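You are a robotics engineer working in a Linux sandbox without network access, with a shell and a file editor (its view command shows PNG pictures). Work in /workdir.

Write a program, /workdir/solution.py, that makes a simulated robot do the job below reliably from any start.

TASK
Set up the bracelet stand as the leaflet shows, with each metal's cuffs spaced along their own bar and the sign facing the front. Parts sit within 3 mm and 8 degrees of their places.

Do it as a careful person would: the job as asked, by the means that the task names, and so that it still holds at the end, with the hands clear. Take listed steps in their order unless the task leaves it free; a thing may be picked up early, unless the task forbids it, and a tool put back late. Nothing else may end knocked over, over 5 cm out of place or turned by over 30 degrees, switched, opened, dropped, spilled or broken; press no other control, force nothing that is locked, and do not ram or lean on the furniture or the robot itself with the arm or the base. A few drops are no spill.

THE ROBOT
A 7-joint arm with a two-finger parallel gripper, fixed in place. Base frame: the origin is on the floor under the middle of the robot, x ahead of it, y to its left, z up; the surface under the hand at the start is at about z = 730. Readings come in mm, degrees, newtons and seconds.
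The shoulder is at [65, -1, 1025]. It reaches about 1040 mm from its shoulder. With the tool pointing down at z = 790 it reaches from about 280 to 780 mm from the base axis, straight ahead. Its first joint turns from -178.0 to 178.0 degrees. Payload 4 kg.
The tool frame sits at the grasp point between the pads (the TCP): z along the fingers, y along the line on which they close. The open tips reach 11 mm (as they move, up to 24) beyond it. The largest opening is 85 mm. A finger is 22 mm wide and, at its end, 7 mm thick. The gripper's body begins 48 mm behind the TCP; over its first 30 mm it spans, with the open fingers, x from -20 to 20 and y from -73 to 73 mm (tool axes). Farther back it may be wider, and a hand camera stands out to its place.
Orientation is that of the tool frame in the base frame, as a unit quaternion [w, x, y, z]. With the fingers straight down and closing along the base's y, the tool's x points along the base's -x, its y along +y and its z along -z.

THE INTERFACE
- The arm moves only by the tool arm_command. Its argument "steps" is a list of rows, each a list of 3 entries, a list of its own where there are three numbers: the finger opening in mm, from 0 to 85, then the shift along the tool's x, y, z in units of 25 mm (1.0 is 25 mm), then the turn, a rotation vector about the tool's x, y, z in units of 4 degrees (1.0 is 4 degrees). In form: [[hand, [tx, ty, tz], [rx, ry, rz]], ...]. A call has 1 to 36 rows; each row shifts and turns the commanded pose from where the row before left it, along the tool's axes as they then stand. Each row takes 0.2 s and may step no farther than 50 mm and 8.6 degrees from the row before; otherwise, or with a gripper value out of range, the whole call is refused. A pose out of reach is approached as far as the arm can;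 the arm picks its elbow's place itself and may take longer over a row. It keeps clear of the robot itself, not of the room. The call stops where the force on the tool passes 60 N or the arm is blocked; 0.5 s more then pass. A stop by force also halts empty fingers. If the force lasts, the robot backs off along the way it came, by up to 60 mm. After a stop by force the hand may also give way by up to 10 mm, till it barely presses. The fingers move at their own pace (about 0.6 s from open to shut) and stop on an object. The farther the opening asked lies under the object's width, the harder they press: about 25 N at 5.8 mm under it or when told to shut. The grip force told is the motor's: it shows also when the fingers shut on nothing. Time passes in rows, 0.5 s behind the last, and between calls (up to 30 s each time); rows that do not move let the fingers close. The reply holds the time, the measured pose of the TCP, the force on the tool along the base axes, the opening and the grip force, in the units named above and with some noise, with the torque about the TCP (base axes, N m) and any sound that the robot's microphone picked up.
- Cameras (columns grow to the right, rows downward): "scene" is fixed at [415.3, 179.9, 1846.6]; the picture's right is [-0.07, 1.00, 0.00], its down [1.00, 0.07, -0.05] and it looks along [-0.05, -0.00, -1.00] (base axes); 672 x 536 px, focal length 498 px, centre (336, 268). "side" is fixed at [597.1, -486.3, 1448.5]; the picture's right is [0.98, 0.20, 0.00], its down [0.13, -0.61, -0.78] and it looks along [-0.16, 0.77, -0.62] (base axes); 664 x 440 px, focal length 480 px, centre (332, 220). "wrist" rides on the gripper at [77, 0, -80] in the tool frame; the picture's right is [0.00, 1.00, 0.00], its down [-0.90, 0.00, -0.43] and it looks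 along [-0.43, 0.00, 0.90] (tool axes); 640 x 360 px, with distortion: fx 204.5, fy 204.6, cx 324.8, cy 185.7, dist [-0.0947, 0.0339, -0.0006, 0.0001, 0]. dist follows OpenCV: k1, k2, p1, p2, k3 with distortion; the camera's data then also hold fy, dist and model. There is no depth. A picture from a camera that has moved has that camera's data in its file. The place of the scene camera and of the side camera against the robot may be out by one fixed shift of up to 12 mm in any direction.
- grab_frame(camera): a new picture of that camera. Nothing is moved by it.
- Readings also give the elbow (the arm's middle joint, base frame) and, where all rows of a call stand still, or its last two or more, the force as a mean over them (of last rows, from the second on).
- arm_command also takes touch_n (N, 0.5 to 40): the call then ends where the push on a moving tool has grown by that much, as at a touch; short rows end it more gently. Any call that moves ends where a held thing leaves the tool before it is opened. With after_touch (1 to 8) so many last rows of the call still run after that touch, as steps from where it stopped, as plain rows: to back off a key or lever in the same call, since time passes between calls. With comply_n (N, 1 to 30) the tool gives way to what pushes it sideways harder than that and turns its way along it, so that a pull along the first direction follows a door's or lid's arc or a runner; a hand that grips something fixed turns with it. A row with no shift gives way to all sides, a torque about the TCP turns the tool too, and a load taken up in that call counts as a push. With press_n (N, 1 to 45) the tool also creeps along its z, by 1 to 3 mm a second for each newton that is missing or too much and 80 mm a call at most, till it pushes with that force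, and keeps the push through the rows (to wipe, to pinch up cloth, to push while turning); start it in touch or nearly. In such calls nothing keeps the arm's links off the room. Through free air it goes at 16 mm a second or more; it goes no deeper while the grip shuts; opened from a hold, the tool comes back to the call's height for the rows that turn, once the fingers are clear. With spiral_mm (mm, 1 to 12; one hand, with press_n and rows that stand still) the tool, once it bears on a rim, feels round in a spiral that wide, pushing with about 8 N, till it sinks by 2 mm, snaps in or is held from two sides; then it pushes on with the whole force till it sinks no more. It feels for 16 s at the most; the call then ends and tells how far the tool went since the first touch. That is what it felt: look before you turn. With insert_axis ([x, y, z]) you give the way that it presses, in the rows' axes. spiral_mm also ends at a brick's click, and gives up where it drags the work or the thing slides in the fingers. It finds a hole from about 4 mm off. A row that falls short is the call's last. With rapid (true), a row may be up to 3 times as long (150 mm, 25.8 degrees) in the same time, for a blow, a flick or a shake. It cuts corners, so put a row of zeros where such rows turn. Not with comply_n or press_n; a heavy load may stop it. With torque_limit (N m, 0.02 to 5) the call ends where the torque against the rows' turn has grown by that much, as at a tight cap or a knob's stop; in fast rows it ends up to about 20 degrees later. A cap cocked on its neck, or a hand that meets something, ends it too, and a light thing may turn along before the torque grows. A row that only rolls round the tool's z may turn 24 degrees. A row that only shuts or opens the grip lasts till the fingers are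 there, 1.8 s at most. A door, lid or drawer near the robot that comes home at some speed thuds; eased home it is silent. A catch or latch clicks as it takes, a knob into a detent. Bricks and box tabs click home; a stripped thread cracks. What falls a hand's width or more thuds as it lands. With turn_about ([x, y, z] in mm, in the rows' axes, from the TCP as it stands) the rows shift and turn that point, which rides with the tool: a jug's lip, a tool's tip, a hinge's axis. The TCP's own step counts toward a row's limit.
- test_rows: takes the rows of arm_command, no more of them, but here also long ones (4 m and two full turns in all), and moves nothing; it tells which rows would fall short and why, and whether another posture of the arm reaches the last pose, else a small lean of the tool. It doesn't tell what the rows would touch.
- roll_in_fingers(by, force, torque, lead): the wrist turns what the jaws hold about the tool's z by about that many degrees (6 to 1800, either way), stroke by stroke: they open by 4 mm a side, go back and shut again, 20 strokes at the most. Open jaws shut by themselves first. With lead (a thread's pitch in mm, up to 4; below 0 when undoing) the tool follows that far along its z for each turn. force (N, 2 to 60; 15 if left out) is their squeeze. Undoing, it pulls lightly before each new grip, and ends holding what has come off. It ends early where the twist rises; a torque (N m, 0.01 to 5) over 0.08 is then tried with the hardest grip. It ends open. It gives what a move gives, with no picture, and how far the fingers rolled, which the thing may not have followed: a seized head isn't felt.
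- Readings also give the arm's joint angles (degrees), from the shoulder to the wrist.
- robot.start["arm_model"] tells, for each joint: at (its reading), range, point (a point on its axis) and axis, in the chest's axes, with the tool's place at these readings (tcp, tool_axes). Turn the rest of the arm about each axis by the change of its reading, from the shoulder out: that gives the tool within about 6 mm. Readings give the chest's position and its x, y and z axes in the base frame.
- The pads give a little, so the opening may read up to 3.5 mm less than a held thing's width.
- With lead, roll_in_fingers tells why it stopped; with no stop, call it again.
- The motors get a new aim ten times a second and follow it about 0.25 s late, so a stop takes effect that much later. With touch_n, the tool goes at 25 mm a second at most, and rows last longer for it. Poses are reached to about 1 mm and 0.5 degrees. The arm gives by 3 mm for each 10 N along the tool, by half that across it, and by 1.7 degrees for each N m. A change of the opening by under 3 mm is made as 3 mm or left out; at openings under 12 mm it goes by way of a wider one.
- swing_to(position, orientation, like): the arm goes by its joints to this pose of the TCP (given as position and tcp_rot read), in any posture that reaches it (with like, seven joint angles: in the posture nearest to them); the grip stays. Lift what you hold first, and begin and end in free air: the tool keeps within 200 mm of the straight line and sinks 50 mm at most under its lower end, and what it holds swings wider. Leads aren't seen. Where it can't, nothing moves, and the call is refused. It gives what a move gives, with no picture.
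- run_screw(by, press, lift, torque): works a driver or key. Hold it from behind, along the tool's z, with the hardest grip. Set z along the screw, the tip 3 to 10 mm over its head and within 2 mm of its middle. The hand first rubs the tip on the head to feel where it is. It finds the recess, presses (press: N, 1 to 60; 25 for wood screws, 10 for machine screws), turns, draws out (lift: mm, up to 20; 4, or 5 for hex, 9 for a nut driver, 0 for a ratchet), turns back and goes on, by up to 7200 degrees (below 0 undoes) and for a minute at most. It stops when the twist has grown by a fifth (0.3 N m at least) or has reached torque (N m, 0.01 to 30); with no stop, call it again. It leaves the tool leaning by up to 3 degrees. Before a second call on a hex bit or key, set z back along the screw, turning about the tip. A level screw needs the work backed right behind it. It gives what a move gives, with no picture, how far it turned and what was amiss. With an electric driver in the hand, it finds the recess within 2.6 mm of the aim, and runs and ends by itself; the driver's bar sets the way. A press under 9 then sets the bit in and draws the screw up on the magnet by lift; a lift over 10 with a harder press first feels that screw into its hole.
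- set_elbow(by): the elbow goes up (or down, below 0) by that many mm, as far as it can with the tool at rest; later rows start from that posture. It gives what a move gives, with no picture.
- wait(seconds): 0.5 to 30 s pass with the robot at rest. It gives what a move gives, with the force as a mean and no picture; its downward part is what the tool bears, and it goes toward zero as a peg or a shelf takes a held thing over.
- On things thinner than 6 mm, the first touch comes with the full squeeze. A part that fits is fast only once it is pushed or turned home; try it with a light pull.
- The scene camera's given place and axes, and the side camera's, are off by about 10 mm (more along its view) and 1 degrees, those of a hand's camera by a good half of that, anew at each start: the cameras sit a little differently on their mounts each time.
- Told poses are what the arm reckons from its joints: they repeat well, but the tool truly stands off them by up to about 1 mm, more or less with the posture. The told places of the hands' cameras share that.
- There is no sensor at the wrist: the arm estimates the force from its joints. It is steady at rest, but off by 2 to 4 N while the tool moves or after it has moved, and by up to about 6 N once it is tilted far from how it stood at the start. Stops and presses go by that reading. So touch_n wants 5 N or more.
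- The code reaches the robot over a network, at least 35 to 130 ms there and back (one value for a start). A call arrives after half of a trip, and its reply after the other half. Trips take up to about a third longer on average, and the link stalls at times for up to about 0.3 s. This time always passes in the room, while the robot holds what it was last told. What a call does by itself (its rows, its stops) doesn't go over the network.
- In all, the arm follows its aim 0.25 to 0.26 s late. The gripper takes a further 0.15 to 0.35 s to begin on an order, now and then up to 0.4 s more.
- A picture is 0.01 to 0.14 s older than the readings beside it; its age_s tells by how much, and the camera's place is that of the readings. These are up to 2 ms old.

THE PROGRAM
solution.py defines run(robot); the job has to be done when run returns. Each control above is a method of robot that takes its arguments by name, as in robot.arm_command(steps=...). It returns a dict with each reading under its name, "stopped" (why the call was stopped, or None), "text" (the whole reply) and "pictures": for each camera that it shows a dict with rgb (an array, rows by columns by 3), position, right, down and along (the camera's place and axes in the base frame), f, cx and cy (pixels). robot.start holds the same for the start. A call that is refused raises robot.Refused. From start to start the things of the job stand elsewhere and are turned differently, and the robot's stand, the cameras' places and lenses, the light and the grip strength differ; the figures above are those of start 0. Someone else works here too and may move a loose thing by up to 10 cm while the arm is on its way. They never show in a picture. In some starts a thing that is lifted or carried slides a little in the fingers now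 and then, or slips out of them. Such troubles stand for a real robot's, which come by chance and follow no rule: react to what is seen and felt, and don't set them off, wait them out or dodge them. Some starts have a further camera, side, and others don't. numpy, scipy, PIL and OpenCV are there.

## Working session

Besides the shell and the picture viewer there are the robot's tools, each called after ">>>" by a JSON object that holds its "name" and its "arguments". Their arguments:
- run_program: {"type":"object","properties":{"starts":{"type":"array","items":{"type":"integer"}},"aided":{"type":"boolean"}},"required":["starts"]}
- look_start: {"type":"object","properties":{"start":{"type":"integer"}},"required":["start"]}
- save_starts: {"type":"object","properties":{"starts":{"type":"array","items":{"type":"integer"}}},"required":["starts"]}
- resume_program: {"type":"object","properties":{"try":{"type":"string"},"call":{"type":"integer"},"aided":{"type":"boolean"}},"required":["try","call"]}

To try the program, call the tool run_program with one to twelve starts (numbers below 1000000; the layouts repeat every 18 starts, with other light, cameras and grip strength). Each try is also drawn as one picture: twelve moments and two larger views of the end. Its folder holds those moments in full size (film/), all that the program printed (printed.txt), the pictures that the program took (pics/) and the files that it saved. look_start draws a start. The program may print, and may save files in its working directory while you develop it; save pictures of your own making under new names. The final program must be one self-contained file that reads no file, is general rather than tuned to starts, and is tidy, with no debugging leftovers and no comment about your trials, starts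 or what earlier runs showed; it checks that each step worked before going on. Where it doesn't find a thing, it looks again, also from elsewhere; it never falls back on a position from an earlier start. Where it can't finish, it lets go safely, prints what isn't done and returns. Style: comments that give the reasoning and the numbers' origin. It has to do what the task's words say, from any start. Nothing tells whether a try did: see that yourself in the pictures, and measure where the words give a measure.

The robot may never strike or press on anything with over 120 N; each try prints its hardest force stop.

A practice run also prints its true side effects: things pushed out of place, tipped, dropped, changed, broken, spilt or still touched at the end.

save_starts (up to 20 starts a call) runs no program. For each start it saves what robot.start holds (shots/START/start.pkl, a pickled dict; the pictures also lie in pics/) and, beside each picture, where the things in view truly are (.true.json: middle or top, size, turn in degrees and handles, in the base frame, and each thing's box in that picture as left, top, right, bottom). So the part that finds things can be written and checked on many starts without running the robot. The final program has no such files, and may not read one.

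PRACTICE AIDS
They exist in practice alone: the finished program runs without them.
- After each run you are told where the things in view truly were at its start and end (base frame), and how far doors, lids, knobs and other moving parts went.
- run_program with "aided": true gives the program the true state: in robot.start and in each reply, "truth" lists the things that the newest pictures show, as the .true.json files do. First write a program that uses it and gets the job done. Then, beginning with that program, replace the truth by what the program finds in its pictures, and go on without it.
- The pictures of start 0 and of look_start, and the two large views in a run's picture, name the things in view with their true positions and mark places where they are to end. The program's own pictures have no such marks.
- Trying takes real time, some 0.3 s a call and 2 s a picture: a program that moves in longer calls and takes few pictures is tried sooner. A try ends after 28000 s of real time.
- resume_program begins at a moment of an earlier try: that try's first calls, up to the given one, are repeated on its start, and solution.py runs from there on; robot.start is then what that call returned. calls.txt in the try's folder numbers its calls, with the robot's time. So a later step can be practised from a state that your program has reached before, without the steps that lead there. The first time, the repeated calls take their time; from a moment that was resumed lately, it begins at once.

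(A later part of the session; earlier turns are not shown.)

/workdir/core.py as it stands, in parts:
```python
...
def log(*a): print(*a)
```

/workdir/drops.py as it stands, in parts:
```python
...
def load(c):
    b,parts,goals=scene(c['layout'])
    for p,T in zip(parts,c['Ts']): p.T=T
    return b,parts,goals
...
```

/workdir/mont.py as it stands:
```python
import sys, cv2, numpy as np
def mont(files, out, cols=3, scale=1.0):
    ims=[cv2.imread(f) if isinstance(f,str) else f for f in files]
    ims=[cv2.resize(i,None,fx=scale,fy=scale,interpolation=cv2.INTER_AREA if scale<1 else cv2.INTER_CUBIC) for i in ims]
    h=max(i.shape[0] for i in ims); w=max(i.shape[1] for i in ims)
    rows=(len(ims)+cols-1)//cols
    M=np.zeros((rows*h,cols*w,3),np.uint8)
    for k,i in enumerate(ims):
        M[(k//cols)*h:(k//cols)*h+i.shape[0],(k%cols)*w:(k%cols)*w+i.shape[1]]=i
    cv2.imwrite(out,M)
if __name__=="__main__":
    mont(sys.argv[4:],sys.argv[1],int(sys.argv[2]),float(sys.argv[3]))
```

```bash
cd /workdir && cat src/d_arm.py src/e_bench.py
```

```text
# ---------------------------------------------------------------- the arm

class Arm:
    """Kinematics and motion, in the robot's frame."""

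    def __init__(self, robot):
        self.robot, self.reading = robot, robot.start
        model = robot.start["arm_model"]
        chest = pose(robot.start["chest position"], np.transpose(robot.start["chest axes"]))
        self.zero, self.limits = np.array(model["at"]), np.array(model["range"])
        self.points = apply(chest, model["point"])
        self.axes = unit(np.array(model["axis"]) @ chest[:3, :3].T)
        axes = Rotation.from_matrix(np.transpose(model["tool_axes"])).as_matrix()
        self.tool_at_zero = chest @ pose(model["tcp"], axes)
        self.wrist_length = np.linalg.norm(self.points[5] - self.tool_at_zero[:3, 3])
        self.tool = pose(robot.start["position"], self.tool_at_zero[:3, :3])
        self.opening = 85

    @property
    def width(self):
        return self.reading["gripper_width"]

    def note(self, reading):
        w, x, y, z = reading["tcp_rot"]
        self.reading = reading
        self.tool = pose(reading["position"], Rotation.from_quat([x, y, z, w]).as_matrix())

    def forward(self, joints):
        """The tool's pose at these joint angles, and a point and the direction of each axis."""
        T, points, axes = np.eye(4), [], []
        for point, axis, angle in zip(self.points, self.axes, joints - self.zero):
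            points.append(apply(T, point))
            axes.append(T[:3, :3] @ axis)
            R = turn(axis, angle)[:3, :3]
            T = T @ pose(point - R @ point, R)
        return T @ self.tool_at_zero, np.array(points), np.array(axes)

    def solve(self, T):
        """Joint angles for T with the elbow up (third joint at zero), limits aside; or None."""
        wrist = apply(T, (0, 0, -self.wrist_length)) - self.points[0]
        swing = np.degrees(np.arctan2(wrist[1], wrist[0]))
        yaw = np.degrees(np.arctan2(T[1, 1], T[0, 1])) + 90
        joints, free = np.array([swing, 30, 0, 90, 0, 60, yaw - swing]), [0, 1, 3, 4, 5, 6]
        for _ in range(25):
            now, points, axes = self.forward(joints)
            spin = cv2.Rodrigues(T[:3, :3] @ now[:3, :3].T)[0].ravel()
            error = np.r_[T[:3, 3] - now[:3, 3], 300 * spin]
            if np.linalg.norm(error) < 0.05:
                return (joints + 180) % 360 - 180
            J = np.vstack([np.cross(axes, now[:3, 3] - points).T, 300 * axes.T])[:, free]
            step = np.degrees(np.linalg.solve(J.T @ J + 50 * np.eye(6), J.T @ error))
            joints[free] += step * min(1, 25 / np.abs(step).max())
        return None

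    def posture(self, T, spare=1):
        """Joint angles for T, if it is reached with that share of the usual room to the limits."""
        joints = self.solve(T)
        if joints is None:
            return None
        low, high = (self.limits + spare * np.outer([10, 10, 0, 0, 60, 6, 15], (1, -1))).T
        # Elbow and wrist stay bent: through a straight wrist the arm flips into another posture.
        low[3], low[5] = 22, 4 + spare * max(6, 0.2 * abs(joints[4]) - 2)
        high[3] -= 10 * max(spare - 1, 0)            # some places near the base need the elbow's full bend
        return joints if np.all((low <= joints) & (joints <= high)) else None

    def is_plain(self):
        joints = self.reading["joint angles"]
        return abs(joints[2]) < 45 and joints[5] > 0

    def azimuth(self):
        return np.degrees(np.arctan2(self.tool[1, 3], self.tool[0, 3]))

    def face(self, azimuth):
        """Takes up a plain posture high over the table: elbow up, camera away from the base."""
        for radius, height, tilt in itertools.product((470, 530), (330, 390), (0, 15)):
            T = turn(Z, azimuth) @ shift(radius, 0, TABLE_HEIGHT + height) @ hand_down(0, tilt)
            x, y, z, w = Rotation.from_matrix(T[:3, :3]).as_quat().tolist()
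            try:
                self.note(self.robot.swing_to(position=T[:3, 3].tolist(), orientation=[w, x, y, z],
                                              like=self.solve(T).tolist()))
            except self.robot.Refused:
                continue
            return not self.reading["stopped"]
        return False

    def send(self, poses, **options):
        """One row for each pose. Returns why the arm stopped on the way, or None.

        Rows start from the measured pose, which makes up for the friction that has left the tool
        some tenths of a mm beside its last aim.
        """
        for first in range(0, len(poses), 36):
            path = ([self.tool] + poses)[first:first + 37]
            twists = [to_twist(inverse(a) @ b) for a, b in zip(path, path[1:])]
            rows = [[self.opening, (t[:3] / 25).tolist(), (t[3:] / 4).tolist()] for t in twists]
            self.note(self.robot.arm_command(steps=rows, **options))
            if self.reading["stopped"]:
                break
        return self.reading["stopped"]

    def follow(self, path, step, **options):
        """Goes through the poses of path by up to step mm a row, starting and ending gently."""
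        path = [self.tool] + list(path)
        rows_needed = [max(d / step, a / min(7, step / 4), 1e-6)
                       for d, a in (apart(a, b) for a, b in zip(path, path[1:]))]
        marks = np.r_[0, np.cumsum(rows_needed)]
        ramp = 3 if step > 12 else 1
        count = next(n for n in itertools.count(1)
                     if sum(min(k + 1, n - k, ramp) for k in range(n)) >= marks[-1] * ramp)
        speeds = np.array([min(k + 1, count - k, ramp) for k in range(count)], float)
        poses = []
        for mark in np.cumsum(speeds) / speeds.sum() * marks[-1]:
            k = min(np.searchsorted(marks, mark), len(path) - 1) - 1
            poses.append(between(path[k], path[k + 1], (mark - marks[k]) / rows_needed[k]))
        return self.send(poses, **options)

    def raise_elbow(self):
        """Rows that turn the wrist let the elbow drift aside; the plans count on it being up."""
        if abs(self.reading["joint angles"][2]) > 25:
            self.note(self.robot.set_elbow(by=60))

    def set_fingers(self, opening):
        self.opening = float(opening)
        return self.send([self.tool])


# ---------------------------------------------------------------- the bench

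class Bench:
    """What is known of the table, and looks and moves in the stand's frame."""

    def __init__(self, robot):
        self.robot, self.arm = robot, Arm(robot)
        self.told_mount = inverse(self.arm.tool) @ told_pose(robot.start["pictures"]["wrist"])
        self.mount_error = np.eye(4)
        self.frame = self.surveyed_frame = None      # the stand's frame in the robot's
        self.things = []
        self.held = self.grip = None                 # the part in the fingers, and how it was taken
        self.in_hand = self.as_seen = None           # its pose in the tool, and as the camera has it
        self.load = self.way_out = None              # points that it takes up; the tool's first path

    @property
    def tool(self):
        return inverse(self.frame) @ self.arm.tool

    @property
    def mount(self):
        return self.told_mount @ self.mount_error

    def solids(self, but=()):
        """The solids of all loose things whose places are known."""
        if self.held:
            self.held.T = self.tool @ self.in_hand
        return [s for thing in self.things if thing not in but for s in thing.solids()]

    def obstacles(self, but=()):
        return self.solids(but) + FIXTURES.solids + SURROUNDINGS

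    def hazards(self):
        """What the travelling hand keeps clear of: a lost part may stand anywhere on the table."""
        heights = [min(2 * thing.shape.radius, 150) for thing in self.things if thing.lost]
        layer = [box((0, 0, MAT_Z), (3000, 3000, 2 * max(heights)))] if heights else []
        return self.obstacles([self.held]) + layer

    # ------------------------------------------------------------ looking

    def picture(self, camera="wrist"):
        picture = self.robot.grab_frame(camera=camera)["pictures"][camera]
        if camera == "wrist":                        # fresher than the reading after the last move
            self.arm.tool = told_pose(picture) @ inverse(self.told_mount)
        return picture

    def view(self, picture, tool=None):
        """The hand camera's picture in the stand's frame; with tool, the view it would have there."""
        if tool is None:
            tool = inverse(self.frame) @ told_pose(picture) @ inverse(self.told_mount)
        fingers = [s.moved(tool) for s in hand_solids(round(self.arm.width))]
        return View(picture, tool @ self.mount, fingers)

    def look(self):
        """Takes a picture, and sets the frame right for this spot by the fixed things in it.

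        The tool truly stands up to 1 mm off its told pose, and differently in each posture.
        """
        picture = self.picture()
        self.frame = self.surveyed_frame
        T = fit(FIXTURES, np.eye(4), [self.view(picture)], self.solids(),
                (0.7, 0.7, 0.7, 0.1, 0.1, 0.1), self.tool, (3, 2, 1.5))[0]
        self.frame = self.surveyed_frame @ T
        return self.view(picture)

    def viewpoint(self, target, distance, yaw, tilt=0):
        """The tool's pose that has the target a little over the picture's middle, off the fingers."""
        T = hand_down(yaw, tilt)
        return pose(target - apply(T @ self.mount, distance * unit(np.array([0, -0.15, 1])))) @ T

    def calibrate(self, pictures, mount_too=True):
        """Finds the frame and the camera's error on its mount together, from the fixed things.

        Each picture may also be off by a shift of its own, the arm's error in that posture.
        Returns the share of the edge points that ended on edges.
        """
        count = len(pictures)
        mount = np.repeat((8, 1) if mount_too else (0.01, 0.01), 3)
        sigma = np.r_[20, 20, 3, 0.1, 0.1, 3, mount, np.full(3 * count, 0.4)]
        unknown, start, mount_start = np.zeros(len(sigma)), self.surveyed_frame, self.mount_error
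        self.frame = start
        for reach in (12, 9, 6, 4, 2.5, 1.5, 1.5):
            gains, offsets, seen = [], [], 0
            for k, picture in enumerate(pictures):
                view = self.view(picture)
                view.camera = shift(*-unknown[12 + 3 * k:15 + 3 * k]) @ view.camera
                rows = view.outline(FIXTURES, np.eye(4))
                rows = rows[view.unhidden(rows[:, :3], self.solids() + FIXTURES.solids)]
                found, offset, gain = view.match(rows, reach)
                points, gain = rows[found, :3], gain[found]
                gains.append(np.hstack([twist_gain(points, gain, np.eye(4)),
                                        -twist_gain(points, gain, view.camera),
                                        np.kron(np.eye(count)[k], gain)]))
                offsets.append(offset[found])
                seen += len(rows)
            offsets = np.concatenate(offsets)
            unknown += robust_step(np.vstack(gains), offsets, sigma, unknown, reach)
            self.frame = self.surveyed_frame = start @ from_twist(unknown[:6])
            self.mount_error = mount_start @ from_twist(unknown[6:12])
        return np.sum(np.abs(offsets) < 1) / max(seen, 1)

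    # ------------------------------------------------------------ moving

    def posture(self, T, spare=1):
        return self.arm.posture(self.frame @ T, spare)

    def room(self, poses, opening, obstacles, load=(), spacing=8, enough=20):
        """The least clearance of the hand, and of the points that it carries, at these poses."""
        points = np.vstack([hand_skin(round(opening), spacing), *load])
        for T in poses:
            enough = clearance(apply(T, points), obstacles, enough)
        return enough

    def fingers_hold(self, grip):
        """The pads give, so that the opening reads up to 3.5 mm less than what they hold."""
        gone = "left the tool" in (self.arm.reading["stopped"] or "")
        return not gone and -4.5 < self.arm.width - grip.width < 2

    def move(self, path, step, touch=None):
        """Goes through the poses of path; with touch (N), returns whether it met something."""
        options = {"touch_n": touch} if touch else {}
        stopped = self.arm.follow([self.frame @ T for T in path], step, **options)
        if self.held and not self.fingers_hold(self.grip):
            part, self.held = self.held, None
            part.T, part.lost = self.tool @ self.in_hand, True
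            raise Trouble(f"the {part.name} slipped out of the fingers")
        if stopped and not touch:
            raise Trouble(f"the arm stopped on its way: {stopped}")
        return bool(stopped)

    def raised(self, T, height):
        """T lifted to that height, or as near it as the arm reaches, and the joint angles there.

        Far out, the arm gets higher with the fingers pointing outwards.
        """
        lift, origin = max(height - T[2, 3], 0), pose(T[:3, 3])
        outwards = unit(np.cross(T[:3, 3] - inverse(self.frame)[:3, 3], Z))
        for less, tilt in itertools.product(np.arange(0, lift, 15), (0, 8, 16, 24)):
            if tilt < (lift - less) / 2:
                lifted = up(lift - less) @ origin @ turn(outwards, tilt) @ inverse(origin) @ T
                joints = self.posture(lifted, spare=0.3)
                if joints is not None:
                    return lifted, joints
        return T, self.arm.solve(self.frame @ T)

    def route(self, goal, opening):
        """Up, across and down to goal: the lowest such way that is clear, or None.

        The way across is even in the joint angles, so the wrist never turns the wrong way round.
        Empty fingers change to the opening on it, so they need room both before and after that.
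        """
        obstacles = self.hazards()
        openings, load = ([self.arm.width], [self.load]) if self.held else ([self.arm.width, opening], [])

        def room_at(poses):
            return min(self.room(poses, width, obstacles, load) for width in openings)

        best = (5, None)                             # less room than 5 mm is no way at all
        for height in range(int(min(self.tool[2, 3], goal[2, 3])), 420, 15):
            (a, joints_a), (b, joints_b) = self.raised(self.tool, height), self.raised(goal, height)
            if joints_a is None or joints_b is None:
                break
            count = 2 + int(np.dot(apart(a, b), (1, 3)) / 20)
            across = [inverse(self.frame) @ self.arm.forward(joints)[0]
                      for joints in np.linspace(joints_a, joints_b, count)[1:-1]]
            room = room_at([a, b])
            if room > best[0]:
                room = min(room, room_at([a, *across]))
            if room > best[0]:
                best = (room, [a, *across, b, goal])
            if room >= 15:                           # covers the corners that the arm cuts
                break
        return best[1]

    def straighten(self):
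        """Rows leave the posture to the arm. If it has left the plain one, it takes that up again."""
        if not self.arm.is_plain():
            log('  straighten', self.arm.reading['joint angles'])  # DBG
            self.move([up(max(320 - self.tool[2, 3], 0)) @ self.tool], 30)
            self.arm.face(self.arm.azimuth())

    def travel(self, goal, opening=0):
        """Takes the hand to goal, with a halt over the start and over the goal."""
        for _ in range(2):
            self.straighten()
            route = self.route(goal, opening)
            if route is None:
                raise Trouble("there is no clear way for the hand")
            lifted, *across, _ = route
            step = 30 if self.held else 45
            if apart(lifted, self.tool)[0] > 3:
                self.move([lifted], step)
            self.arm.opening = float(opening)
            self.move(across, step)
            if apart(goal, self.tool)[0] > 3 and self.arm.is_plain():
                self.move([goal], step)
            self.arm.raise_elbow()
            if self.arm.is_plain() and apart(goal, self.tool)[0] < 8:
                return
        raise Trouble("the arm does not get to where it is needed")

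    def visit(self, viewpoints):
        """Travels to the first of the viewpoints that it can get to; tells if there was one."""
        obstacles = self.hazards()
        clear = (T for T in viewpoints if self.posture(T, spare=1.5) is not None
                 and self.room([up(height) @ T for height in (0, 40, 80)], 85, obstacles) > 15)
        for T in itertools.islice(clear, 6):
            try:
                self.travel(T, 85)
                return True
            except Trouble:
                log('  visit fails', T[:3, 3], self.arm.reading['stopped'])  # DBG
                if self.arm.reading["stopped"]:      # it met something that is not known: keep away
                    self.arm.follow([up(40) @ self.arm.tool], 12)
                    break
        return False
```

```bash
cd /workdir && cat src/f_parts.py
```

```text
# ---------------------------------------------------------------- the parts

# The tool's pose in the part's frame, the part's thickness there, and the opening around it.
Grip = collections.namedtuple("Grip", "T width opening")

TILTS = (0, 10, -10, 18, -18, 26, -26, 34, -34, 45, -45, 39, -39, 51, -51)
CORNERS = ((1, -1), (-1, 1), (-1, -1), (1, 1))
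ASIDE = (0, 1, -1, 2, -2, 3, -3)                     # by how many steps each attempt is varied


def pinch(frame, tips, tilt, width, spare=12):
    """Closes along the frame's y, coming down its z, with the middle of the tips at that point."""
    return Grip(frame @ pose(tips) @ hand_down(0, tilt) @ up(-tip_reach(width)), width, width + spare)


def flat_pinches(frames, width, height, asides=(0,)):
    """Grips on something so high that lies flat about the frames' origins.

    The lowest corner of the 22 mm wide tips stays 1.5 mm over what it lies on. Taken with the
    hand leaning by 45 degrees one way, it stands upright when the hand leans the other way.
    """
    return [pinch(frame, (0.2 * tilt + aside, 0, 11 * np.sin(np.radians(abs(tilt))) + 1.5 - height / 2),
                  tilt, width) for aside in asides for tilt in TILTS for frame in frames]


def lying(axis):
    """The two turns that lay a flat part, with its faces across this axis (x or y), on either face."""
    return [turn(np.cross(axis, Z), angle) for angle in (90, -90)]


def corner_first(place, corner, leans):
    """The way of a tenon into a slot that has only half a mm to spare on each side.

    The part leans, so that one corner of the tenon is lowest. That corner dips in 2 mm short of
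    the slot's corner and slides there, a little too far: the arm gives, and the slot's walls set
    the place. Then the part comes upright about that corner.
    """
    tip = apply(place, corner)
    sx, sy = np.sign(tip[:2] - place[:2, 3])
    mouth = 0 if over(BOARD, *tip[:2]) else HOLDER_TOP

    def at(share, aside, depth):
        lean = turn(Y, sx * leans[0] * share) @ turn(X, -sy * leans[1] * share)
        return shift(tip[0] + sx * aside, tip[1] + sy * aside, mouth - depth) @ lean @ pose(-tip) @ place

    return [at(1, -2, -28), at(1, -2, -5), at(1, -2, 2), at(1, 1.2, 2.5), at(0, 0.8, 3.5), at(0, 0, 4.5)]


def straight_down(place, heights=(40, 10, 0.8)):
    return [up(height) @ place for height in heights]


class Thing:
    """Something loose on the table. T is its pose or, while it is lost, where it was last."""

    def __init__(self, name, shape, T=None):
        self.name, self.shape, self.T, self.lost = name, shape, T, T is None
        self.cached = (None, [])

    def solids(self):
        if not self.lost and self.cached[0] is not self.T:
            self.cached = (self.T, [s.moved(self.T) for s in self.shape.solids])
        return [] if self.lost else self.cached[1]


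class Part(Thing):
    """A part of the stand. Each kind tells, besides its shape:

    twins: the turns that it may as well have in its place;
    play, seated_play: how far it may be off along and about its own axes, when it stands as in
        the kit and when it is in its place;
    axis, leans: its axis (a plate's normal), and how that may lean, the likely leans first;
    spins, fine_spins: its turns about the axis that change its outline much, or only in detail;
    stances: the spins that set one of its edges on the ground;
    racks, lies: its places in the kit, and its turns when laid on the table, for changing grips;
    grips(T): the ways to hold it when it is at T, the best first;
    ways_out(T): paths that may lift it clear;
    way_in(place, attempt): its poses from over a place to where it is let go.
    """
    twins, spins, stances, fine_spins, racks = HALF_TURN, (0,), (0,), (0,), ()
    seated_play = (0.5, 0.5, 2, 1, 1, 1)
    good_fit = 0.62                                  # share of edge points on edges; 0.8 to 1 is usual
    wall = None                                      # points that show its metal, if that matters
    push = 8                                         # N, at which its way in is given up
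    caught = 6                                       # mm short of its place, it can only drop home
    snug = 0                                         # mm of room that its place lacks for any grip
    overlook = 55                                    # mm over the grip, the part shows past the tips

    def __init__(self, name, T=None):
        super().__init__(name, self.shape, T)
        self.metal = self.colour = None              # its tint as first seen, and as last seen
        self.stood_at = T                            # its last pose out of the hand
        self.aims = []                               # the places that it has been taken up for
        self.failed = []                             # poses of the tool that did not get hold of it

    def slack(self):
        """Once it is out of the kit's order, one picture adds little to those that found it."""
        return self.play if lean_of(self.T[:3, 2]) < 3 else (0.7, 0.7, 0.7, 1, 1, 1)

    def ways_out(self, T):
        return [[up(self.overlook) @ T]]

    def is_slot(self, place):
        return clearance(apply(place, self.shape.skin), FIXTURES.solids, 0) < -3

    def off(self, place):
        """By how many mm and degrees it misses that place."""
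        middle = pose(self.shape.middle)
        return min((apart(self.T @ twin @ middle, place @ middle) for twin in self.shape.twins),
                   key=lambda miss: miss[1])

    def is_at(self, place):
        """The task allows 3 mm and 8 degrees; the rest is for the error of the measurement."""
        return not self.lost and np.all(np.less(self.off(place), (2.3, 6)))


class Side(Part):
    shape, twins, play, overlook, push = SIDE, (np.eye(4),), (1.5, 1.5, 1, 1, 1, 1), 72, 22
    axis, spins, lies = X, range(0, 360, 6), lying(X)
    stances = (0, 28, -28, 90, -90, 154, -154, 180)
    leans = ((90, 83, 97, 76, 104), (0, 180, 9, 171), (17, 163), (*range(25, 70, 7), *range(113, 158, 7)))

    def grips(self, T):
        # On the middle step, near over the centre of mass; the high step passes under the palm.
        grips = [pinch(shift(0, 12, 76) @ turn(Z, yaw), (0, 0, 0), tilt, 9, 13)
                 for tilt in TILTS for yaw in (90, -90)]
        # Lying, it fits between the fingers only across its high step and across its low end.
        for site, width in ((shift(0, 58, 112), 54), (shift(0, -76, 35) @ turn(X, 90), 70)):
            grips += flat_pinches([site @ face @ half for face in self.lies for half in HALF_TURN], width, 9)
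        return grips

    def way_in(self, place, attempt):
        if not self.is_slot(place):
            return straight_down(place)
        # Seen edge-on, a swing between the pads hardly shows; later attempts allow for one.
        sx, sy = CORNERS[attempt % 4]
        swung = place @ up(90) @ turn(X, 2 * ASIDE[attempt]) @ up(-90)
        return corner_first(swung, (4.5 * sx, 60 * sy, -TAB_DEPTH), (6, 3)) + [swung]


class Bar(Part):
    shape, twins, play, seated_play = BAR, BAR.twins, (3, 3, 0.5, 6, 0.3, 2), (2, 0.5, 2, 1, 1, 0.3)
    axis, fine_spins, lies = X, range(0, 90, 15), (np.eye(4),)
    leans = ((90, 84), (78, 71, 64), (56, 48, 40, 30, 20))

    def grips(self, T):
        # Off the middle towards the camera, which then has the near end in view. If it has
        # rolled, the hand leans in the end so that the square ends meet their notches.
        frames = [roll @ half for roll in levelled(T, X) for half in HALF_TURN]
        return [pinch(frame, (along, 0, -6), tilt, 2 * BAR_RADIUS, 14) for tilt in TILTS[:7]
                for along in (25, 50, 0, -50, 80, -80) for frame in frames]

    def way_in(self, place, attempt):
        # The notches' chamfers lead it in across; lengthwise the velvet has 1.5 mm to spare. Its
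        # ends may be rolled by 5 degrees at most, and it rolls a little as the fingers close on it.
        along, roll = ((0, 0), (0, 8), (0, -8), (2, 0), (-2, 0), (0, 16), (0, -16))[attempt]
        return straight_down(shift(along, 0, 0) @ place @ turn(X, roll), (45, 20, 0.3))


class Cuff(Part):
    shape, twins, snug, overlook = CUFF, HALF_TURN, 2, 62
    good_fit = 0.5                                   # its edges fade where it mirrors the ground
    play, seated_play = (3, 0.3, 0.3, 0.5, 2, 4), (2, 1, 0.5, 3, 2, 3)
    axis, fine_spins, lies = X, range(0, 360, 20), [np.eye(4)] + lying(X)
    leans = ((0, 90, 76), (15, 30, 45, 60))
    racks = [shift(u, v, RAIL_TOP + CUFF_WALL - CUFF_RADIUS) for v in RACK_V for u in RACK_PLACES]
    wall = CUFF_RADIUS * np.array([heading(90, angle) for angle in range(-30, 211, 6)])

    def grips(self, T):
        # Edge to edge on the front of the arc: over the top the fingers would meet the bar.
        grips = [pinch(turn(Z, yaw), (-26 + 0.45 * min(tilt, 0), 0, -8 - 0.25 * abs(tilt)), tilt, CUFF_WIDTH)
                 for yaw in (90, -90) for tilt in (0, 5, -5, 10, -10, 15, 20, 25, 30)]
        # Rolled, it is taken edge to edge wherever the hand gets at its wall.
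        for tilt, at, yaw in itertools.product((0, 20, -20, 40, -40, 60, -60, 80, -80),
                                               (0, 25, -25, 50, -50, 75, -75, 100, -100), (90, -90)):
            grips.append(pinch(turn(X, at) @ up(CUFF_RADIUS - 1) @ turn(X, tilt) @ turn(Z, yaw),
                               (0, 0, -7), 0, CUFF_WIDTH))
        # Flat or on its back, it is taken across a diameter that keeps clear of its gap.
        spins = [turn(X, angle) for angle in (0, 20, -20, 40, -40)]
        spins += [spin for spin in levelled(T, X) if spin[1, 1] > 0.7]
        for spin in spins:
            grips += flat_pinches([spin @ face @ half for face in lying(X) for half in HALF_TURN],
                                  2 * CUFF_RADIUS, CUFF_WIDTH)
        # Hemmed in, by its wall, which bends by 2.3 mm over the width of a pad.
        frames = [turn(X, at) @ shift(0, CUFF_RADIUS - 2, 0) @ face @ half
                  for at in range(-30, 211, 20) for face in lying(X) for half in HALF_TURN]
        return grips + flat_pinches(frames, CUFF_WALL + 2.3, CUFF_WIDTH)

    def ways_out(self, T):
        # Rolled on a rail or bar, it is first lifted till that is at its centre, then drawn off.
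        return super().ways_out(T) + [[up(lift) @ T, up(lift) @ T @ up(38), up(self.overlook) @ T @ up(38)]
                                      for lift in (23, 15)]

    def way_in(self, place, attempt):
        # The gap passes the bar with 3 mm to spare on either side. Let go, the cuff settles by
        # half a mm to the front, where it was held.
        aside = shift(0, 2.5 * ASIDE[attempt], 0)
        return straight_down(aside @ place, (74, 57, 22)) + straight_down(shift(0, 0.5, 0) @ place, (12, 0.3))


class Post(Part):
    shape, twins, play, overlook, push = POST, POST.twins, (1, 1, 0.5, 0.5, 0.5, 0.01), 66, 22
    axis, fine_spins, lies, good_fit = Z, range(0, 90, 15), (np.eye(4),), 0.5
    leans = ((0,), (68, 80, 92, 104), (14, 28, 42, 56, 116, 130))

    def grips(self, T):
        # By its shaft, just over the flange.
        level = levelled(T, Z)
        spins = level + [turn(Z, yaw) for yaw in range(0, 360, 15) if lean_of(T[:3, 2]) < 15]
        grips = [pinch(spin, (0, 0, 14 + 0.2 * abs(tilt)), tilt, 16.6, 20) for tilt in TILTS for spin in spins]
        # Lying, also across its shaft or flange, and from aside: both are round.
        for aside, (z, width), tilt in itertools.product((0, 12, -12, 24, -24), ((24, 16.6), (5, 29.2)), TILTS[::2]):
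            grips += [pinch(spin @ turn(Z, aside), (3 * s, 0, z), s * (90 + way * tilt), width, 9)
                      for spin in level for s in (1, -1) for way in (1, -1)]
        return grips

    def way_in(self, place, attempt):
        if not self.is_slot(place):
            return straight_down(place)
        # The peg may be turned by 4 degrees at most; later attempts try to either side.
        sx, sy = CORNERS[attempt % 4]
        turned = place @ turn(Z, 4 * ASIDE[attempt])
        return corner_first(turned, (6.9 * sx, 6.9 * sy, -PEG_DEPTH), (6, 6)) + [turned]


class Ring(Part):
    shape, play, seated_play = RING, (0.8, 0.8, 0.3, 0.3, 0.3, 0.01), (0.3, 0.3, 1, 1, 1, 0.01)
    twins = [turn(Z, angle) @ flip for angle in range(0, 360, 15) for flip in RING.twins]
    axis, leans, lies, caught = Z, ((0,), (35, 60, 90)), (np.eye(4),), 30
    good_fit = 0.38                                  # its edges lie too close together to be told apart
    wall = 11 * np.array([heading(angle) for angle in range(0, 360, 10)])

    def off(self, place):
        return apart(self.T, place)[0], 90 - abs(90 - lean_of(self.T[:3, 2]))

    def grips(self, T):
        # A leaning ring is taken across its level diameter.
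        frames = self.twins if abs(T[2, 2]) > 0.97 else [
            spin @ flip for spin in levelled(T, Z) for flip in RING.twins]
        return flat_pinches(frames, 22, RING_HEIGHT, (0, -5, 5))

    def way_in(self, place, attempt):
        return straight_down(place, (85 - place[2, 3], 68 - place[2, 3], 0.5))


class Sign(Part):
    shape, twins, play, push, caught = SIGN, (np.eye(4),), (1.5, 1, 1, 1.5, 0.5, 1), 22, 2.5
    axis, spins, lies = Y, range(0, 180, 8), [np.eye(4)] + lying(Y)
    leans, stances = ((0, 90, 80, 10), (19, 30, 40, 50, 60, 70)), (0, 90)
    # A lying sign cannot be taken by its faces: it is first stood on end in its holder.
    racks = [shift(*SIGN_HOLDER, MAT_Z) @ half @ stance for half in HALF_TURN for stance in (
        np.eye(4), shift(-21, 0, 70) @ turn(Y, 90), shift(21, 0, 70) @ turn(Y, -90))]

    def grips(self, T):
        # By its top edge, between two cuffs: the copper cuffs hang only 10 mm behind it.
        grips = [pinch(half, (along + 0.5 * tilt, 0, 42 - 7 + 0.1 * abs(tilt)), tilt, 6, 7)
                 for tilt in (0, 4, -4, 8, -8, 12, -12, 16, -16) for along in (27.5, -27.5) for half in HALF_TURN]
        grips += [pinch(half, (-np.sign(tilt) * 52, 0, 26), tilt, 6) for tilt in TILTS[9:] for half in HALF_TURN]
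        # Lying, across its width; less deep if it slopes, for the sake of the lower finger.
        frames = [shift(along, 0, 21) @ face @ half
                  for along in (0, 30, -30, 55, -55) for face in lying(Y) for half in HALF_TURN]
        return grips + flat_pinches(frames, 42, 6) + flat_pinches(frames, 42, 3)

    def way_in(self, place, attempt):
        if not self.is_slot(place):
            return straight_down(place)
        # In the stand the knuckles would meet the front bar any deeper, so it drops the rest.
        corners = [(x, y, z) for x in (70, -70) for y in (-3, 3) for z in (0, 42)]
        lowest = sorted(corners, key=lambda corner: np.round(apply(place, corner)[[2, 1]]).tolist())
        return corner_first(place, lowest[attempt % 2], (2, 3))
```

```bash
cd /workdir && python3 lg.py 022_start15 | head -60; cat lg.py
```

```text
== 022_start15
[18] search post (0,) [(62, 201, 10, 0.43), (-58, 144, 20, 0.1), (368, 279, 20, 0.09), (176, 219, 9, 0.08)]
[27] confirm post [ 61.79 200.67 -14. 0. -0. 57.81] 0.84 0.44 3 0
[27] search ring (0,) [(-58, 145, -14, 0.61), (177, 224, -23, 0.5), (342, 108, -18, 0.12), (292, 108, -22, 0.12)]
[36] confirm ring [-58.2 145.43 -13.8 0. 0. -0.28] 0.76 0.49 3 -0
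[36] search ring (0,) [(177, 224, -23, 0.5), (342, 108, -18, 0.12), (292, 108, -22, 0.12), (365, 281, 4, 0.1)]
[49] confirm ring [176.29 223.7 -22.8 0. -0. -2.64] 0.65 0.33 3 -0
[67] seat 1 False [-0.02 -1.12 8.47] [-8.3, 3.5, 19.6] [-38.9, 18.7, -1.5, 125.8, -15.8, 26.3, 51.3]
[72] seat 2 False [0.17 4.87 6.28] [5.8, 1.2, 11.6] [-32.5, 21.6, 1.5, 120, -7.1, 33.4, 39.7]
[77] seat 3 False [0.44 0.38 7.46] [-3.3, 0, 15.9] [-42.7, 18.6, -4.5, 127.6, -20.3, 23.1, 56.4]
[84] seat 4 False [0.35 0.8 6.48] [-1.1, 0.7, 12.3] [-31, 21.4, 3.8, 120, -8.3, 34.3, 41.2]
[89] seat 5 False [0.62 3.74 9.61] [4.1, 2.1, 19.9] [-46.4, 18.4, -8.7, 127.8, -18.7, 22.2, 55.3]
[96] seat 6 True [-6.66 -3.55 15.04] [-1, 0.4, 1.3] [-32.8, 17.6, -1.6, 124.8, -1.1, 28.2, 32.2]
[97] TROUBLE the side does not go into its place [ 93.53 6.91 138.06] 203.5
[112] stock 0.9 [-0.86 -0.56 -0.39 -0.07 0.02 -0.12]
[112] still at side [(-329, 69, 60, 0.47), (-309, 82, 56, 0.14)]
[121] confirm side [-328.91 63.69 1.25 -5.56 -0. 0.07] 0.83 0.56 3 -5
[147] TROUBLE the side catches on something [-376.73 81.92 111.56] 322.3
[161] stock 0.88 [-0.38 0.17 0.12 -0.03 -0.03 -0.01]
[161] still at side [(-377, 69, 55, 0.44), (-373, 63, 25, 0.1)]
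[171] confirm side [-377.06 68.71 -4.38 0.12 -0. -0.01] 0.82 0.53 3 -4.3
[258] TROUBLE the aluminium cuff slipped out of the fingers [312.99 -74.85 170.97] 508.5
[269] stock 0.89 [ 1.52 0.76 -0.19 0.1 -0.08 0.18]
[269] still at aluminium cuff [(319, -74, 33, 0.05), (339, -55, 38, 0.04)]
[269] search aluminium cuff (0, 90, 76) [(317, 23, 8, 0.12), (421, 10, 72, 0.12), (442, 16, 63, 0.07), (348, -107, -19, 0.05)]
[269] search aluminium cuff (15, 30, 45, 60) [(309, 10, 7, 0.13), (186, -28, 25, 0.09), (186, -6, 22, 0.08), (452, 19, 57, 0.08)]
[279] confirm aluminium cuff [307.98 9.08 10.66 33.53 158.88 56.8 ] 0.46 0.24 3 -0.3
[291] confirm aluminium cuff [ 308.35 9.39 10.57 -140.71 28.63 -9.54] 0.48 0.3 3 -0.4
[298] confirm aluminium cuff [420.19 20.04 78.07 26.62 -36.84 -68.3 ] 0.27 0.04 3 0.5
[318] search aluminium cuff (0, 90, 76) [(309, 10, 10, 0.42), (-315, -180, 5, 0.27), (-307, -139, 31, 0.23), (-299, -120, 42, 0.16)]
[328] confirm aluminium cuff [308.13 9.2 10.57 34.62 166.53 39.51] 0.51 0.27 3 -0.4
[340] confirm aluminium cuff [-317.33 -180.86 1.59 1.65 -164.47 -71.98] 0.2 0.09 3 0.4
[340] search aluminium cuff (15, 30, 45, 60) [(454, 293, 18, 0.23), (47, -43, 29, 0.18), (349, 22, -4, 0.14), (298, 11, 2, 0.14)]
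[354] confirm aluminium cuff [ 455.56 287.29 27.42 -114.71 -136.66 3.8 ] 0.2 0.07 3 1.4
[364] confirm aluminium cuff [-308.19 -129.64 41.06 -69.87 -91.03 -20.61] 0.24 0.04 3 1.8
[376] confirm aluminium cuff [ 46.89 -28.57 39.32 -9.76 -53.39 73.05] 0.4 0.16 3 0.9
[396] search aluminium cuff (0, 90, 76) [(-214, 318, 11, 0.36), (-194, 296, 21, 0.36), (308, 10, 9, 0.35), (-236, 343, 0, 0.34)]
[408] confirm aluminium cuff [-220.64 316.41 3.55 -43.04 125.9 -109.19] 0.19 0.13 3 0.9
[421] confirm aluminium cuff [-181.28 304. 30.76 10.63 -17.89 -171.58] 0.37 0.13 3 -2.9
[421] search aluminium cuff (15, 30, 45, 60) [(-65, 75, 79, 0.12), (300, 12, 12, 0.11), (-132, 95, 38, 0.1), (32, -22, 16, 0.1)]
[433] confirm aluminium cuff [307.96 9.14 10.58 35.02 166.5 39.17] 0.53 0.29 3 -0.4
[482] stock 0.92 [ 0.14 0.21 0.07 0.05 0.01 -0.03]
[482] still at aluminium cuff [(319, 9, 9, 0.26), (323, 34, 33, 0.06)]
[492] confirm aluminium cuff [ 319.35 9.73 12.04 -139.85 -35.92 41.33] 0.68 0.33 3 -0.5
[509] stock 0.91 [-0.08 0.07 -0.02 -0. 0. 0.01]
[509] still at aluminium cuff [(378, 28, -4, 0.06), (381, 34, 33, 0.05)]
[509] search aluminium cuff (0, 90, 76) [(338, 16, -12, 0.12), (304, 95, 3, 0.08), (293, 105, -19, 0.06), (388, -5, -14, 0.05)]
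[509] search aluminium cuff (15, 30, 45, 60) [(319, 10, 11, 0.19), (342, 17, -12, 0.11), (319, 25, -4, 0.09), (310, 90, -8, 0.07)]
[519] confirm aluminium cuff [ 321.13 13.69 11.39 60.68 -121.3 -19.71] 0.56 0.27 3 -1
import sys,re,glob
# short digest of a run's logs
pat=sys.argv[2] if len(sys.argv)>2 else 'TROUBLE|stock|still at|visit fails|confirm|search|seat [1-9]|recheck|kit '
for f in sorted(glob.glob(f'/workdir/runs/{sys.argv[1]}*/log.txt')):
    print('==',f.split('/')[-2])
    for l in open(f):
        if re.search(pat,l): print(re.sub(r'(\d)\.0\b',r'\1',re.sub(r' +',' ',l.rstrip().replace('np.float64','')))[:170])
```

```bash
cd /workdir && awk -F'[][]' '$2>=49 && $2<=185' runs/022_start15/log.txt | sed 's/  */ /g' | cut -c1-190 | head -70; cat dbg.py; sed -n 50,100p runs/022_start15/calls.txt | cut -c1-200
```

```text
[49] confirm ring [176.29 223.7 -22.8 0. -0. -2.64] 0.65 0.33 3 -0.0
[49] metals [[0.51, 0.45], [0.5, 0.43], [0.5, 0.43], [0.23, 0.64], [0.23, 0.63], [0.22, 0.65], [0.07, 0.1], [0.07, 0.11], [0.06, 0.1], [-0.1, 0.61], [0.14, 0.22]]
[49] plan side 4.8 9 1 [100. 0. 0. 0. 0. 0.]
[52] side at [-329.1 69.63 -5.14 -0.09 0.18 0.03] moved [0.86 0.07 0.22 0.01 0.13 0.06] 0.94
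[54] down False [ 0.86 0.53 0.04 0.1 0.03 -0.15] [0.0, 0.4, 1.6] [36.3, 28.8, 2.3, 110.2, 7.6, 32.9, -40.4]
[56] in hand [ 0.3 0.68 -0.06 0.06 -0.12 0.18] 0.91 117 9.2
[58] in hand [ 0.18 0.63 0.1 0.11 -0.19 0.21] 0.9 146 8.8
[60] in hand [ 0.2 0.61 0.09 0.05 -0.12 0.09] 0.79 115 8.8
[62] seat 0 True [ 0.62 -0.33 9.38] [-0.2, -0.8, -0.9] [-33.2, 19.3, 4.1, 123.8, -15.0, 29.7, 49.5]
[65] in hand [ 0.19 0.55 -0.02 0.07 0.02 0.1 ] 0.78 118 8.8
[67] seat 1 False [-0.02 -1.12 8.47] [-8.3, 3.5, 19.6] [-38.9, 18.7, -1.5, 125.8, -15.8, 26.3, 51.3]
[70] in hand [-0.17 0.55 -0.59 0.12 1.55 0.06] 0.83 124 8.8
[70] slid [-0.47 -0.12 -0.52 0.06 1.68 -0.12]
[72] seat 2 False [0.17 4.87 6.28] [5.8, 1.2, 11.6] [-32.5, 21.6, 1.5, 120.0, -7.1, 33.4, 39.7]
[75] in hand [ 0.03 0.62 0.5 0.05 -1.95 0.14] 0.79 147 8.8
[75] slid [-0.27 -0.05 0.56 -0.01 -1.83 -0.04]
[77] seat 3 False [0.44 0.38 7.46] [-3.3, 0.0, 15.9] [-42.7, 18.6, -4.5, 127.6, -20.3, 23.1, 56.4]
[82] in hand [0.12 0.56 0.01 0.14 0.06 0.02] 0.84 116 8.8
[84] seat 4 False [0.35 0.8 6.48] [-1.1, 0.7, 12.3] [-31.0, 21.4, 3.8, 120.0, -8.3, 34.3, 41.2]
[87] in hand [ 0.13 0.55 0.05 0.02 -0.51 0.19] 0.77 115 8.8
[89] seat 5 False [0.62 3.74 9.61] [4.1, 2.1, 19.9] [-46.4, 18.4, -8.7, 127.8, -18.7, 22.2, 55.3]
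[94] in hand [-0.03 0.41 0.81 0.03 -2.29 0.34] 0.59 142 8.8
[94] in hand [-0.84 0.12 5.81 -0.06 -2.44 0.77] 0.47 149 8.8
[94] in hand [-1.31 -0.23 9.14 -0.17 -1.66 1.2 ] 0.49 154 8.8
[94] slid [-0.33 -0.27 0.86 -0.03 -2.17 0.15]
[96] seat 6 True [-6.66 -3.55 15.04] [-1.0, 0.4, 1.3] [-32.8, 17.6, -1.6, 124.8, -1.1, 28.2, 32.2]
[97] TROUBLE the side does not go into its place [ 93.53 6.91 138.06] 203.5
[112] stock 0.9 [-0.86 -0.56 -0.39 -0.07 0.02 -0.12]
[112] still at side [(-329.0, 69.0, 60.0, 0.47), (-309.0, 82.0, 56.0, 0.14)]
[121] confirm side [-328.91 63.69 1.25 -5.56 -0. 0.07] 0.83 0.56 3 -5.0
[121] plan side 4.4 9 1 [100. 0. 0. 0. 0. 0.]
[125] side at [-328.72 63.76 1.39 -5.49 0.03 0.01] moved [ 0.19 0.06 0.14 0.07 0.04 -0.05] 0.95
[127] down False [-0.28 -0.36 -0.38 0.22 0.24 0.12] [-1.8, -0.1, 1.9] [22.9, 31.9, -13.9, 103.2, 14.4, 43.1, 134.9]
[129] in hand [ 0.09 0.43 -0.11 -0.1 -0.3 -0.08] 0.91 137 9.2
[131] in hand [ 0.07 0.36 -0.1 -0.03 -0.27 -0.05] 0.9 137 8.8
[135] in hand [ 0.04 0.39 0.14 0. -0.14 0.01] 0.92 138 8.8
[137] seat 0 False [0.44 0.35 1.07] [0.5, 1.0, 2.3] [-12.1, 22.0, 31.1, 125.0, -34.3, 32.7, -111.0]
[140] inspect side [-0.07 0.25 1.18 -0.1 0.02 -0.04] 0.87 238 308.8
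[140] plan side 4.9 9 1 [-100. 0. 0. 0. 0. 0.]
[142] side at [-376.77 69.61 -4.66 0.12 -0.01 0.04] moved [ 0.7 -0.06 0.59 0.12 0.22 0.26] 0.98
[144] down False [-0.25 0.49 -0.14 0.28 0.03 -0.32] [1.8, 0.5, 2.7] [29.8, 36.1, -8.9, 94.9, 6.6, 49.2, -41.1]
[146] in hand [ 0.15 0.59 0.4 0.3 -0.08 0.15] 0.93 102 9.2
[147] TROUBLE the side catches on something [-376.73 81.92 111.56] 322.3
[161] stock 0.88 [-0.38 0.17 0.12 -0.03 -0.03 -0.01]
[161] still at side [(-377.0, 69.0, 55.0, 0.44), (-373.0, 63.0, 25.0, 0.1)]
[171] confirm side [-377.06 68.71 -4.38 0.12 -0. -0.01] 0.82 0.53 3 -4.3
[171] plan side 4.8 9 1 [-100. 0. 0. 0. 0. 0.]
[173] side at [-376.8 68.68 -4.51 0.1 0.22 -0.1 ] moved [ 0.26 -0.03 -0.14 -0.01 0.22 -0.08] 0.96
[175] down False [ 1.33 0.61 -0.45 -0.02 -0.07 -0.1 ] [-0.7, 0.3, 0.5] [42.6, 31.5, 3.9, 104.5, 6.8, 36.5, -44.8]
[177] in hand [ 0.01 0.55 0.71 0.11 -0.49 0.08] 0.77 118 8.8
[179] in hand [ 0.04 0.54 0.73 0.1 -0.43 0.13] 0.86 118 8.8
[181] in hand [ 0.06 0.53 0.69 0.09 -0.4 0.08] 0.88 118 8.8
[183] seat 0 False [-0.14 -0.02 1.1 ] [-0.6, -0.1, 2.4] [8.0, 14.3, 8.0, 134.9, -5.3, 21.0, 4.3]
# ======== practice only
import pickle, time as _time, traceback, copy, os
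class Recorder:
    def __init__(s, robot, replay=()):
        s.robot, s.log, s.replay = robot, [], list(replay)
        s.start = robot.start
        if s.replay: s.start = s.replay.pop(0)[2]
        s.log.append(('start', {}, s.start)); s.t0=_time.time()
    def __getattr__(s, name):
        if name == 'Refused': return s.robot.Refused
        def call(**k):
            r = s.replay.pop(0)[2] if s.replay else getattr(s.robot, name)(**k)
            s.log.append((name, k, r))
            return r
        return call
    def save(s):
        out=[]
        for n,k,r in s.log:
            r=dict(r)
            if r.get('pictures'):
                r['pictures']={c:dict(p,rgb=cv2.imencode('.png',p['rgb'])[1]) for c,p in r['pictures'].items()}
            out.append((n,k,r))
        pickle.dump(out,open('log.pkl','wb'))
def load_log(f):
    log=pickle.load(open(f,'rb'))
    for n,k,r in log:
        for p in (r.get('pictures') or {}).values(): p['rgb']=cv2.imdecode(p['rgb'],1)
    return log
np.set_printoptions(precision=2,suppress=True,linewidth=200)
50 129.2 s arm_command
51 133.8 s arm_command
52 133.8 s grab_frame
53 137.1 s arm_command
54 138.0 s arm_command
55 139.1 s arm_command
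56 139.2 s grab_frame
57 142.7 s arm_command
58 142.7 s grab_frame
59 146.9 s arm_command
60 147.0 s grab_frame
61 148.6 s arm_command
62 153.0 s arm_command
63 154.4 s arm_command
64 155.5 s arm_command
65 155.6 s grab_frame
66 157.1 s arm_command
67 160.9 s arm_command
68 162.2 s arm_command
69 163.3 s arm_command
70 163.4 s grab_frame
71 165.1 s arm_command
72 168.9 s arm_command
73 170.2 s arm_command
74 171.4 s arm_command
75 171.4 s grab_frame
76 173.1 s arm_command
77 176.6 s arm_command
78 178.0 s arm_command
79 178.9 s arm_command
80 180.1 s arm_command
81 180.8 s arm_command
82 180.8 s grab_frame
83 182.4 s arm_command
84 185.9 s arm_command
85 187.3 s arm_command
86 188.7 s arm_command
87 188.7 s grab_frame
88 190.3 s arm_command
89 193.6 s arm_command
90 194.8 s arm_command
91 195.8 s arm_command
92 197.1 s arm_command
93 198.0 s arm_command
94 198.0 s grab_frame
95 199.8 s arm_command
96 202.3 s arm_command
97 203.5 s arm_command
98 207.7 s arm_command
99 211.5 s arm_command
100 212.6 s arm_command
```

```bash
cd /workdir && cat off.py | head -60; cat > t53.py <<'E'
import pickle,sys,numpy as np
lg=pickle.load(open(f'runs/{sys.argv[1]}/log.pkl','rb'))
for k in map(int,sys.argv[2:]):
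    n,a,r=lg[k]
    print(k,n,{x:y for x,y in a.items() if x!='steps'},len(a.get('steps',[])),r['stopped'],np.round(r['position'],1),r['ft_force'],r['moment'],r['joint angles'])
E
python3 t53.py 022_start15 61 62 63 66 67 71 72 76 77 83 84 95 96 146 147
```

```text
from core import *
exec(open('/workdir/dbg.py').read())
from mont import mont
import glob,time,sys
def kit():
    sides=[Side('s',shift(*p,-4.5)) for p in SIDE_HOLDERS]
    bars=[Bar('b',shift(u,60,-6)@turn(Z,90)) for u in (-167,-222,-277)]
    cuffs=[Cuff('c',shift(u,v,17)) for v in RACK_V for u in RACK_PLACES]
    return sides+bars+cuffs+[Sign('sign',shift(*SIGN_HOLDER,-18)),Thing('leaflet',LEAFLET,shift(50,230,TABLE_Z))]
def surveyed(i):
    f=sorted(glob.glob(f'/workdir/runs/0[01][90]_start{i}/log.pkl'))[-1]
    log=load_log(f)
    class R: start=log[0][2]
    b=Bench(R); b.things=kit(); pics=[r['pictures']['wrist'] for n,k,r in log if n=='grab_frame']
    b.frame=b.surveyed_frame=find_mat(pics[:1]); b.calibrate(pics)
    return b,pics
def overlay(view,items,solids=(),sc=2,crop=None):
    im=cv2.resize(view.picture['rgb'][...,::-1],None,fx=sc,fy=sc,interpolation=cv2.INTER_CUBIC); allp=[]
    for shape,T in items:
        rows=view.outline(shape,T); rows=rows[view.unhidden(rows[:,:3],list(solids)+[s.moved(T) for s in shape.solids])]
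        for x,y in (view.project(rows[:,:3])[0]+0.5)*sc-0.5:
            im[int(round(y)),int(round(x))]=(255,0,255)
    if crop is not None:
        c=((view.project(np.array(crop[0],float)[None])[0][0]+0.5)*sc).astype(int); h=crop[1]*sc
        im=cv2.getRectSubPix(im,(2*h,2*h),(float(c[0]),float(c[1])))
    return im
def restore(run):
    """bench with frame and mount of a run, and its log"""
    log_=load_log(f'/workdir/runs/{run}/log.pkl')
    class R: start=log_[0][2]
    b=Bench(R); b.things=kit()
    l=[x for x in open(f'/workdir/runs/{run}/log.txt') if 'survey' in x][0].split('[')
    F,M=[from_twist(np.array([float(x) for x in s.split(']')[0].split()])) for s in l[2:4]]
    b.frame=b.surveyed_frame=F; b.mount_error=M
    def at(k):
        for n,a,r in log_[:k+1][::-1]:
            if 'gripper_width' in r: b.arm.note(r); break
        class Rb:
            def grab_frame(camera): return log_[k][2]
        b.robot=Rb
        return b.look()
    return b,log_,at
def resurvey(run):
    """bench as after the kit's refit in the survey of that run, its log, at, and the survey's views"""
    b,lg,at=restore(run)
    k=int([x for x in open(f'/workdir/runs/{run}/log.txt') if 'survey' in x][0][1:].split(']')[0])
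    views=[b.view(r['pictures']['wrist']) for n,a,r in lg[:k+1] if n=='grab_frame' and 'wrist' in r['pictures']]
    find_leaflet(b,b.things[-1],views)
    for p in b.things[:-1]: p.T=refit(b,p,nearest(views,p.T[:3,3],4),p.T,p.play)[0]
    return b,lg,at,views
def looks(lg,at,a,z): return [at(k) for k in range(a,z+1) if lg[k][0]=='grab_frame']
def snap(run,k,cache={}):
    """bench as it was at the last log line up to call k; its log; at"""
    if run not in cache: cache.clear(); cache[run]=restore(run),pickle.load(open(f'/workdir/runs/{run}/snaps.pkl','rb'))
    (b,lg,at),S=cache[run]; s=S[max(j for j in S if j<=k)]
    b.frame,b.surveyed_frame,b.mount_error=s['frame'],s['surveyed'],s['mount']; b.things=[]
    for c,n,T,lost in s['things']:
        t=Thing(n,LEAFLET,T) if c=='Thing' else globals()[c](n,T); t.lost=lost; b.things.append(t)
    for n,a,r in lg[:k+1][::-1]:
        if 'gripper_width' in r: b.arm.note(r); break
61 arm_command {'touch_n': 8} 3 None [ 376.4 -204.   878.1] [-0.1, -0.8, 0.2] [0.06, -0.04, -0.06] [-44.2, 19.7, -0.3, 121.0, -22.8, 36.1, 61.4]
62 arm_command {'touch_n': 22} 17 stopped in row 17: the force on the tool changed by as much as was asked; the commanded pose now lies on the row's line, as far along as the tool got [ 379.4 -193.8  865.7] [-0.2, -0.8, -0.9] [0.09, -0.17, -0.25] [-33.2, 19.3, 4.1, 123.8, -15.0, 29.7, 49.5]
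63 arm_command {} 4 None [ 380.6 -193.6  902. ] [-0.4, -0.2, -2.7] [-0.05, -0.12, -0.23] [-31.8, 14.9, 5.4, 120.7, -12.6, 36.9, 46.5]
66 arm_command {'touch_n': 8} 3 None [ 383.5 -183.9  875.2] [0.6, 0.1, 1.5] [0.03, 0.23, -0.23] [-22.7, 16.6, 7.9, 125.8, -3.6, 26.7, 33.7]
67 arm_command {'touch_n': 22} 16 None [ 378.3 -193.4  865.4] [-8.3, 3.5, 19.6] [-0.1, -0.19, -0.15] [-38.9, 18.7, -1.5, 125.8, -15.8, 26.3, 51.3]
71 arm_command {'touch_n': 8} 3 None [ 376.7 -183.5  874.4] [-1.9, -0.6, -0.8] [0.08, -0.22, 0.09] [-25.9, 16.0, 4.8, 127.2, -2.0, 25.6, 32.4]
72 arm_command {'touch_n': 22} 16 None [ 385.7 -193.8  861.9] [5.8, 1.2, 11.6] [0.07, 0.2, -0.14] [-32.5, 21.6, 1.5, 120.0, -7.1, 33.4, 39.7]
76 arm_command {'touch_n': 8} 3 None [ 383.  -203.7  873.8] [0.6, 3.0, -0.5] [-0.45, 0.24, -0.18] [-43.8, 21.2, -2.5, 118.9, -18.2, 36.8, 55.2]
77 arm_command {'touch_n': 22} 15 None [ 379.9 -193.9  864.4] [-3.3, 0.0, 15.9] [0.31, -0.24, 0.01] [-42.7, 18.6, -4.5, 127.6, -20.3, 23.1, 56.4]
83 arm_command {'touch_n': 8} 3 None [ 377.4 -202.9  873.2] [0.3, -0.2, 1.0] [0.04, 0.03, 0.01] [-42.3, 21.3, -1.0, 118.4, -16.7, 38.4, 53.8]
84 arm_command {'touch_n': 22} 15 None [ 381.7 -194.   862.5] [-1.1, 0.7, 12.3] [0.03, 0.03, -0.21] [-31.0, 21.4, 3.8, 120.0, -8.3, 34.3, 41.2]
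95 arm_command {'touch_n': 8} 3 None [ 378.1 -184.2  872.7] [-0.1, -1.4, 0.9] [0.28, 0.11, -0.06] [-30.2, 16.7, -0.3, 126.4, 1.1, 26.1, 29.9]
96 arm_command {'touch_n': 22} 15 stopped in row 10: the force on the tool changed by as much as was asked; the commanded pose now lies on the row's line, as far along as the tool got [ 378.3 -186.9  871.5] [-1.0, 0.4, 1.3] [0.06, 0.09, -0.12] [-32.8, 17.6, -1.6, 124.8, -1.1, 28.2, 32.2]Traceback (most recent call last):
  File "/workdir/t53.py", line 5, in <module>
    print(k,n,{x:y for x,y in a.items() if x!='steps'},len(a.get('steps',[])),r['stopped'],np.round(r['position'],1),r['ft_force'],r['moment'],r['joint angles'])
                                                                                                    ~^^^^^^^^^^^^
KeyError: 'position'
```

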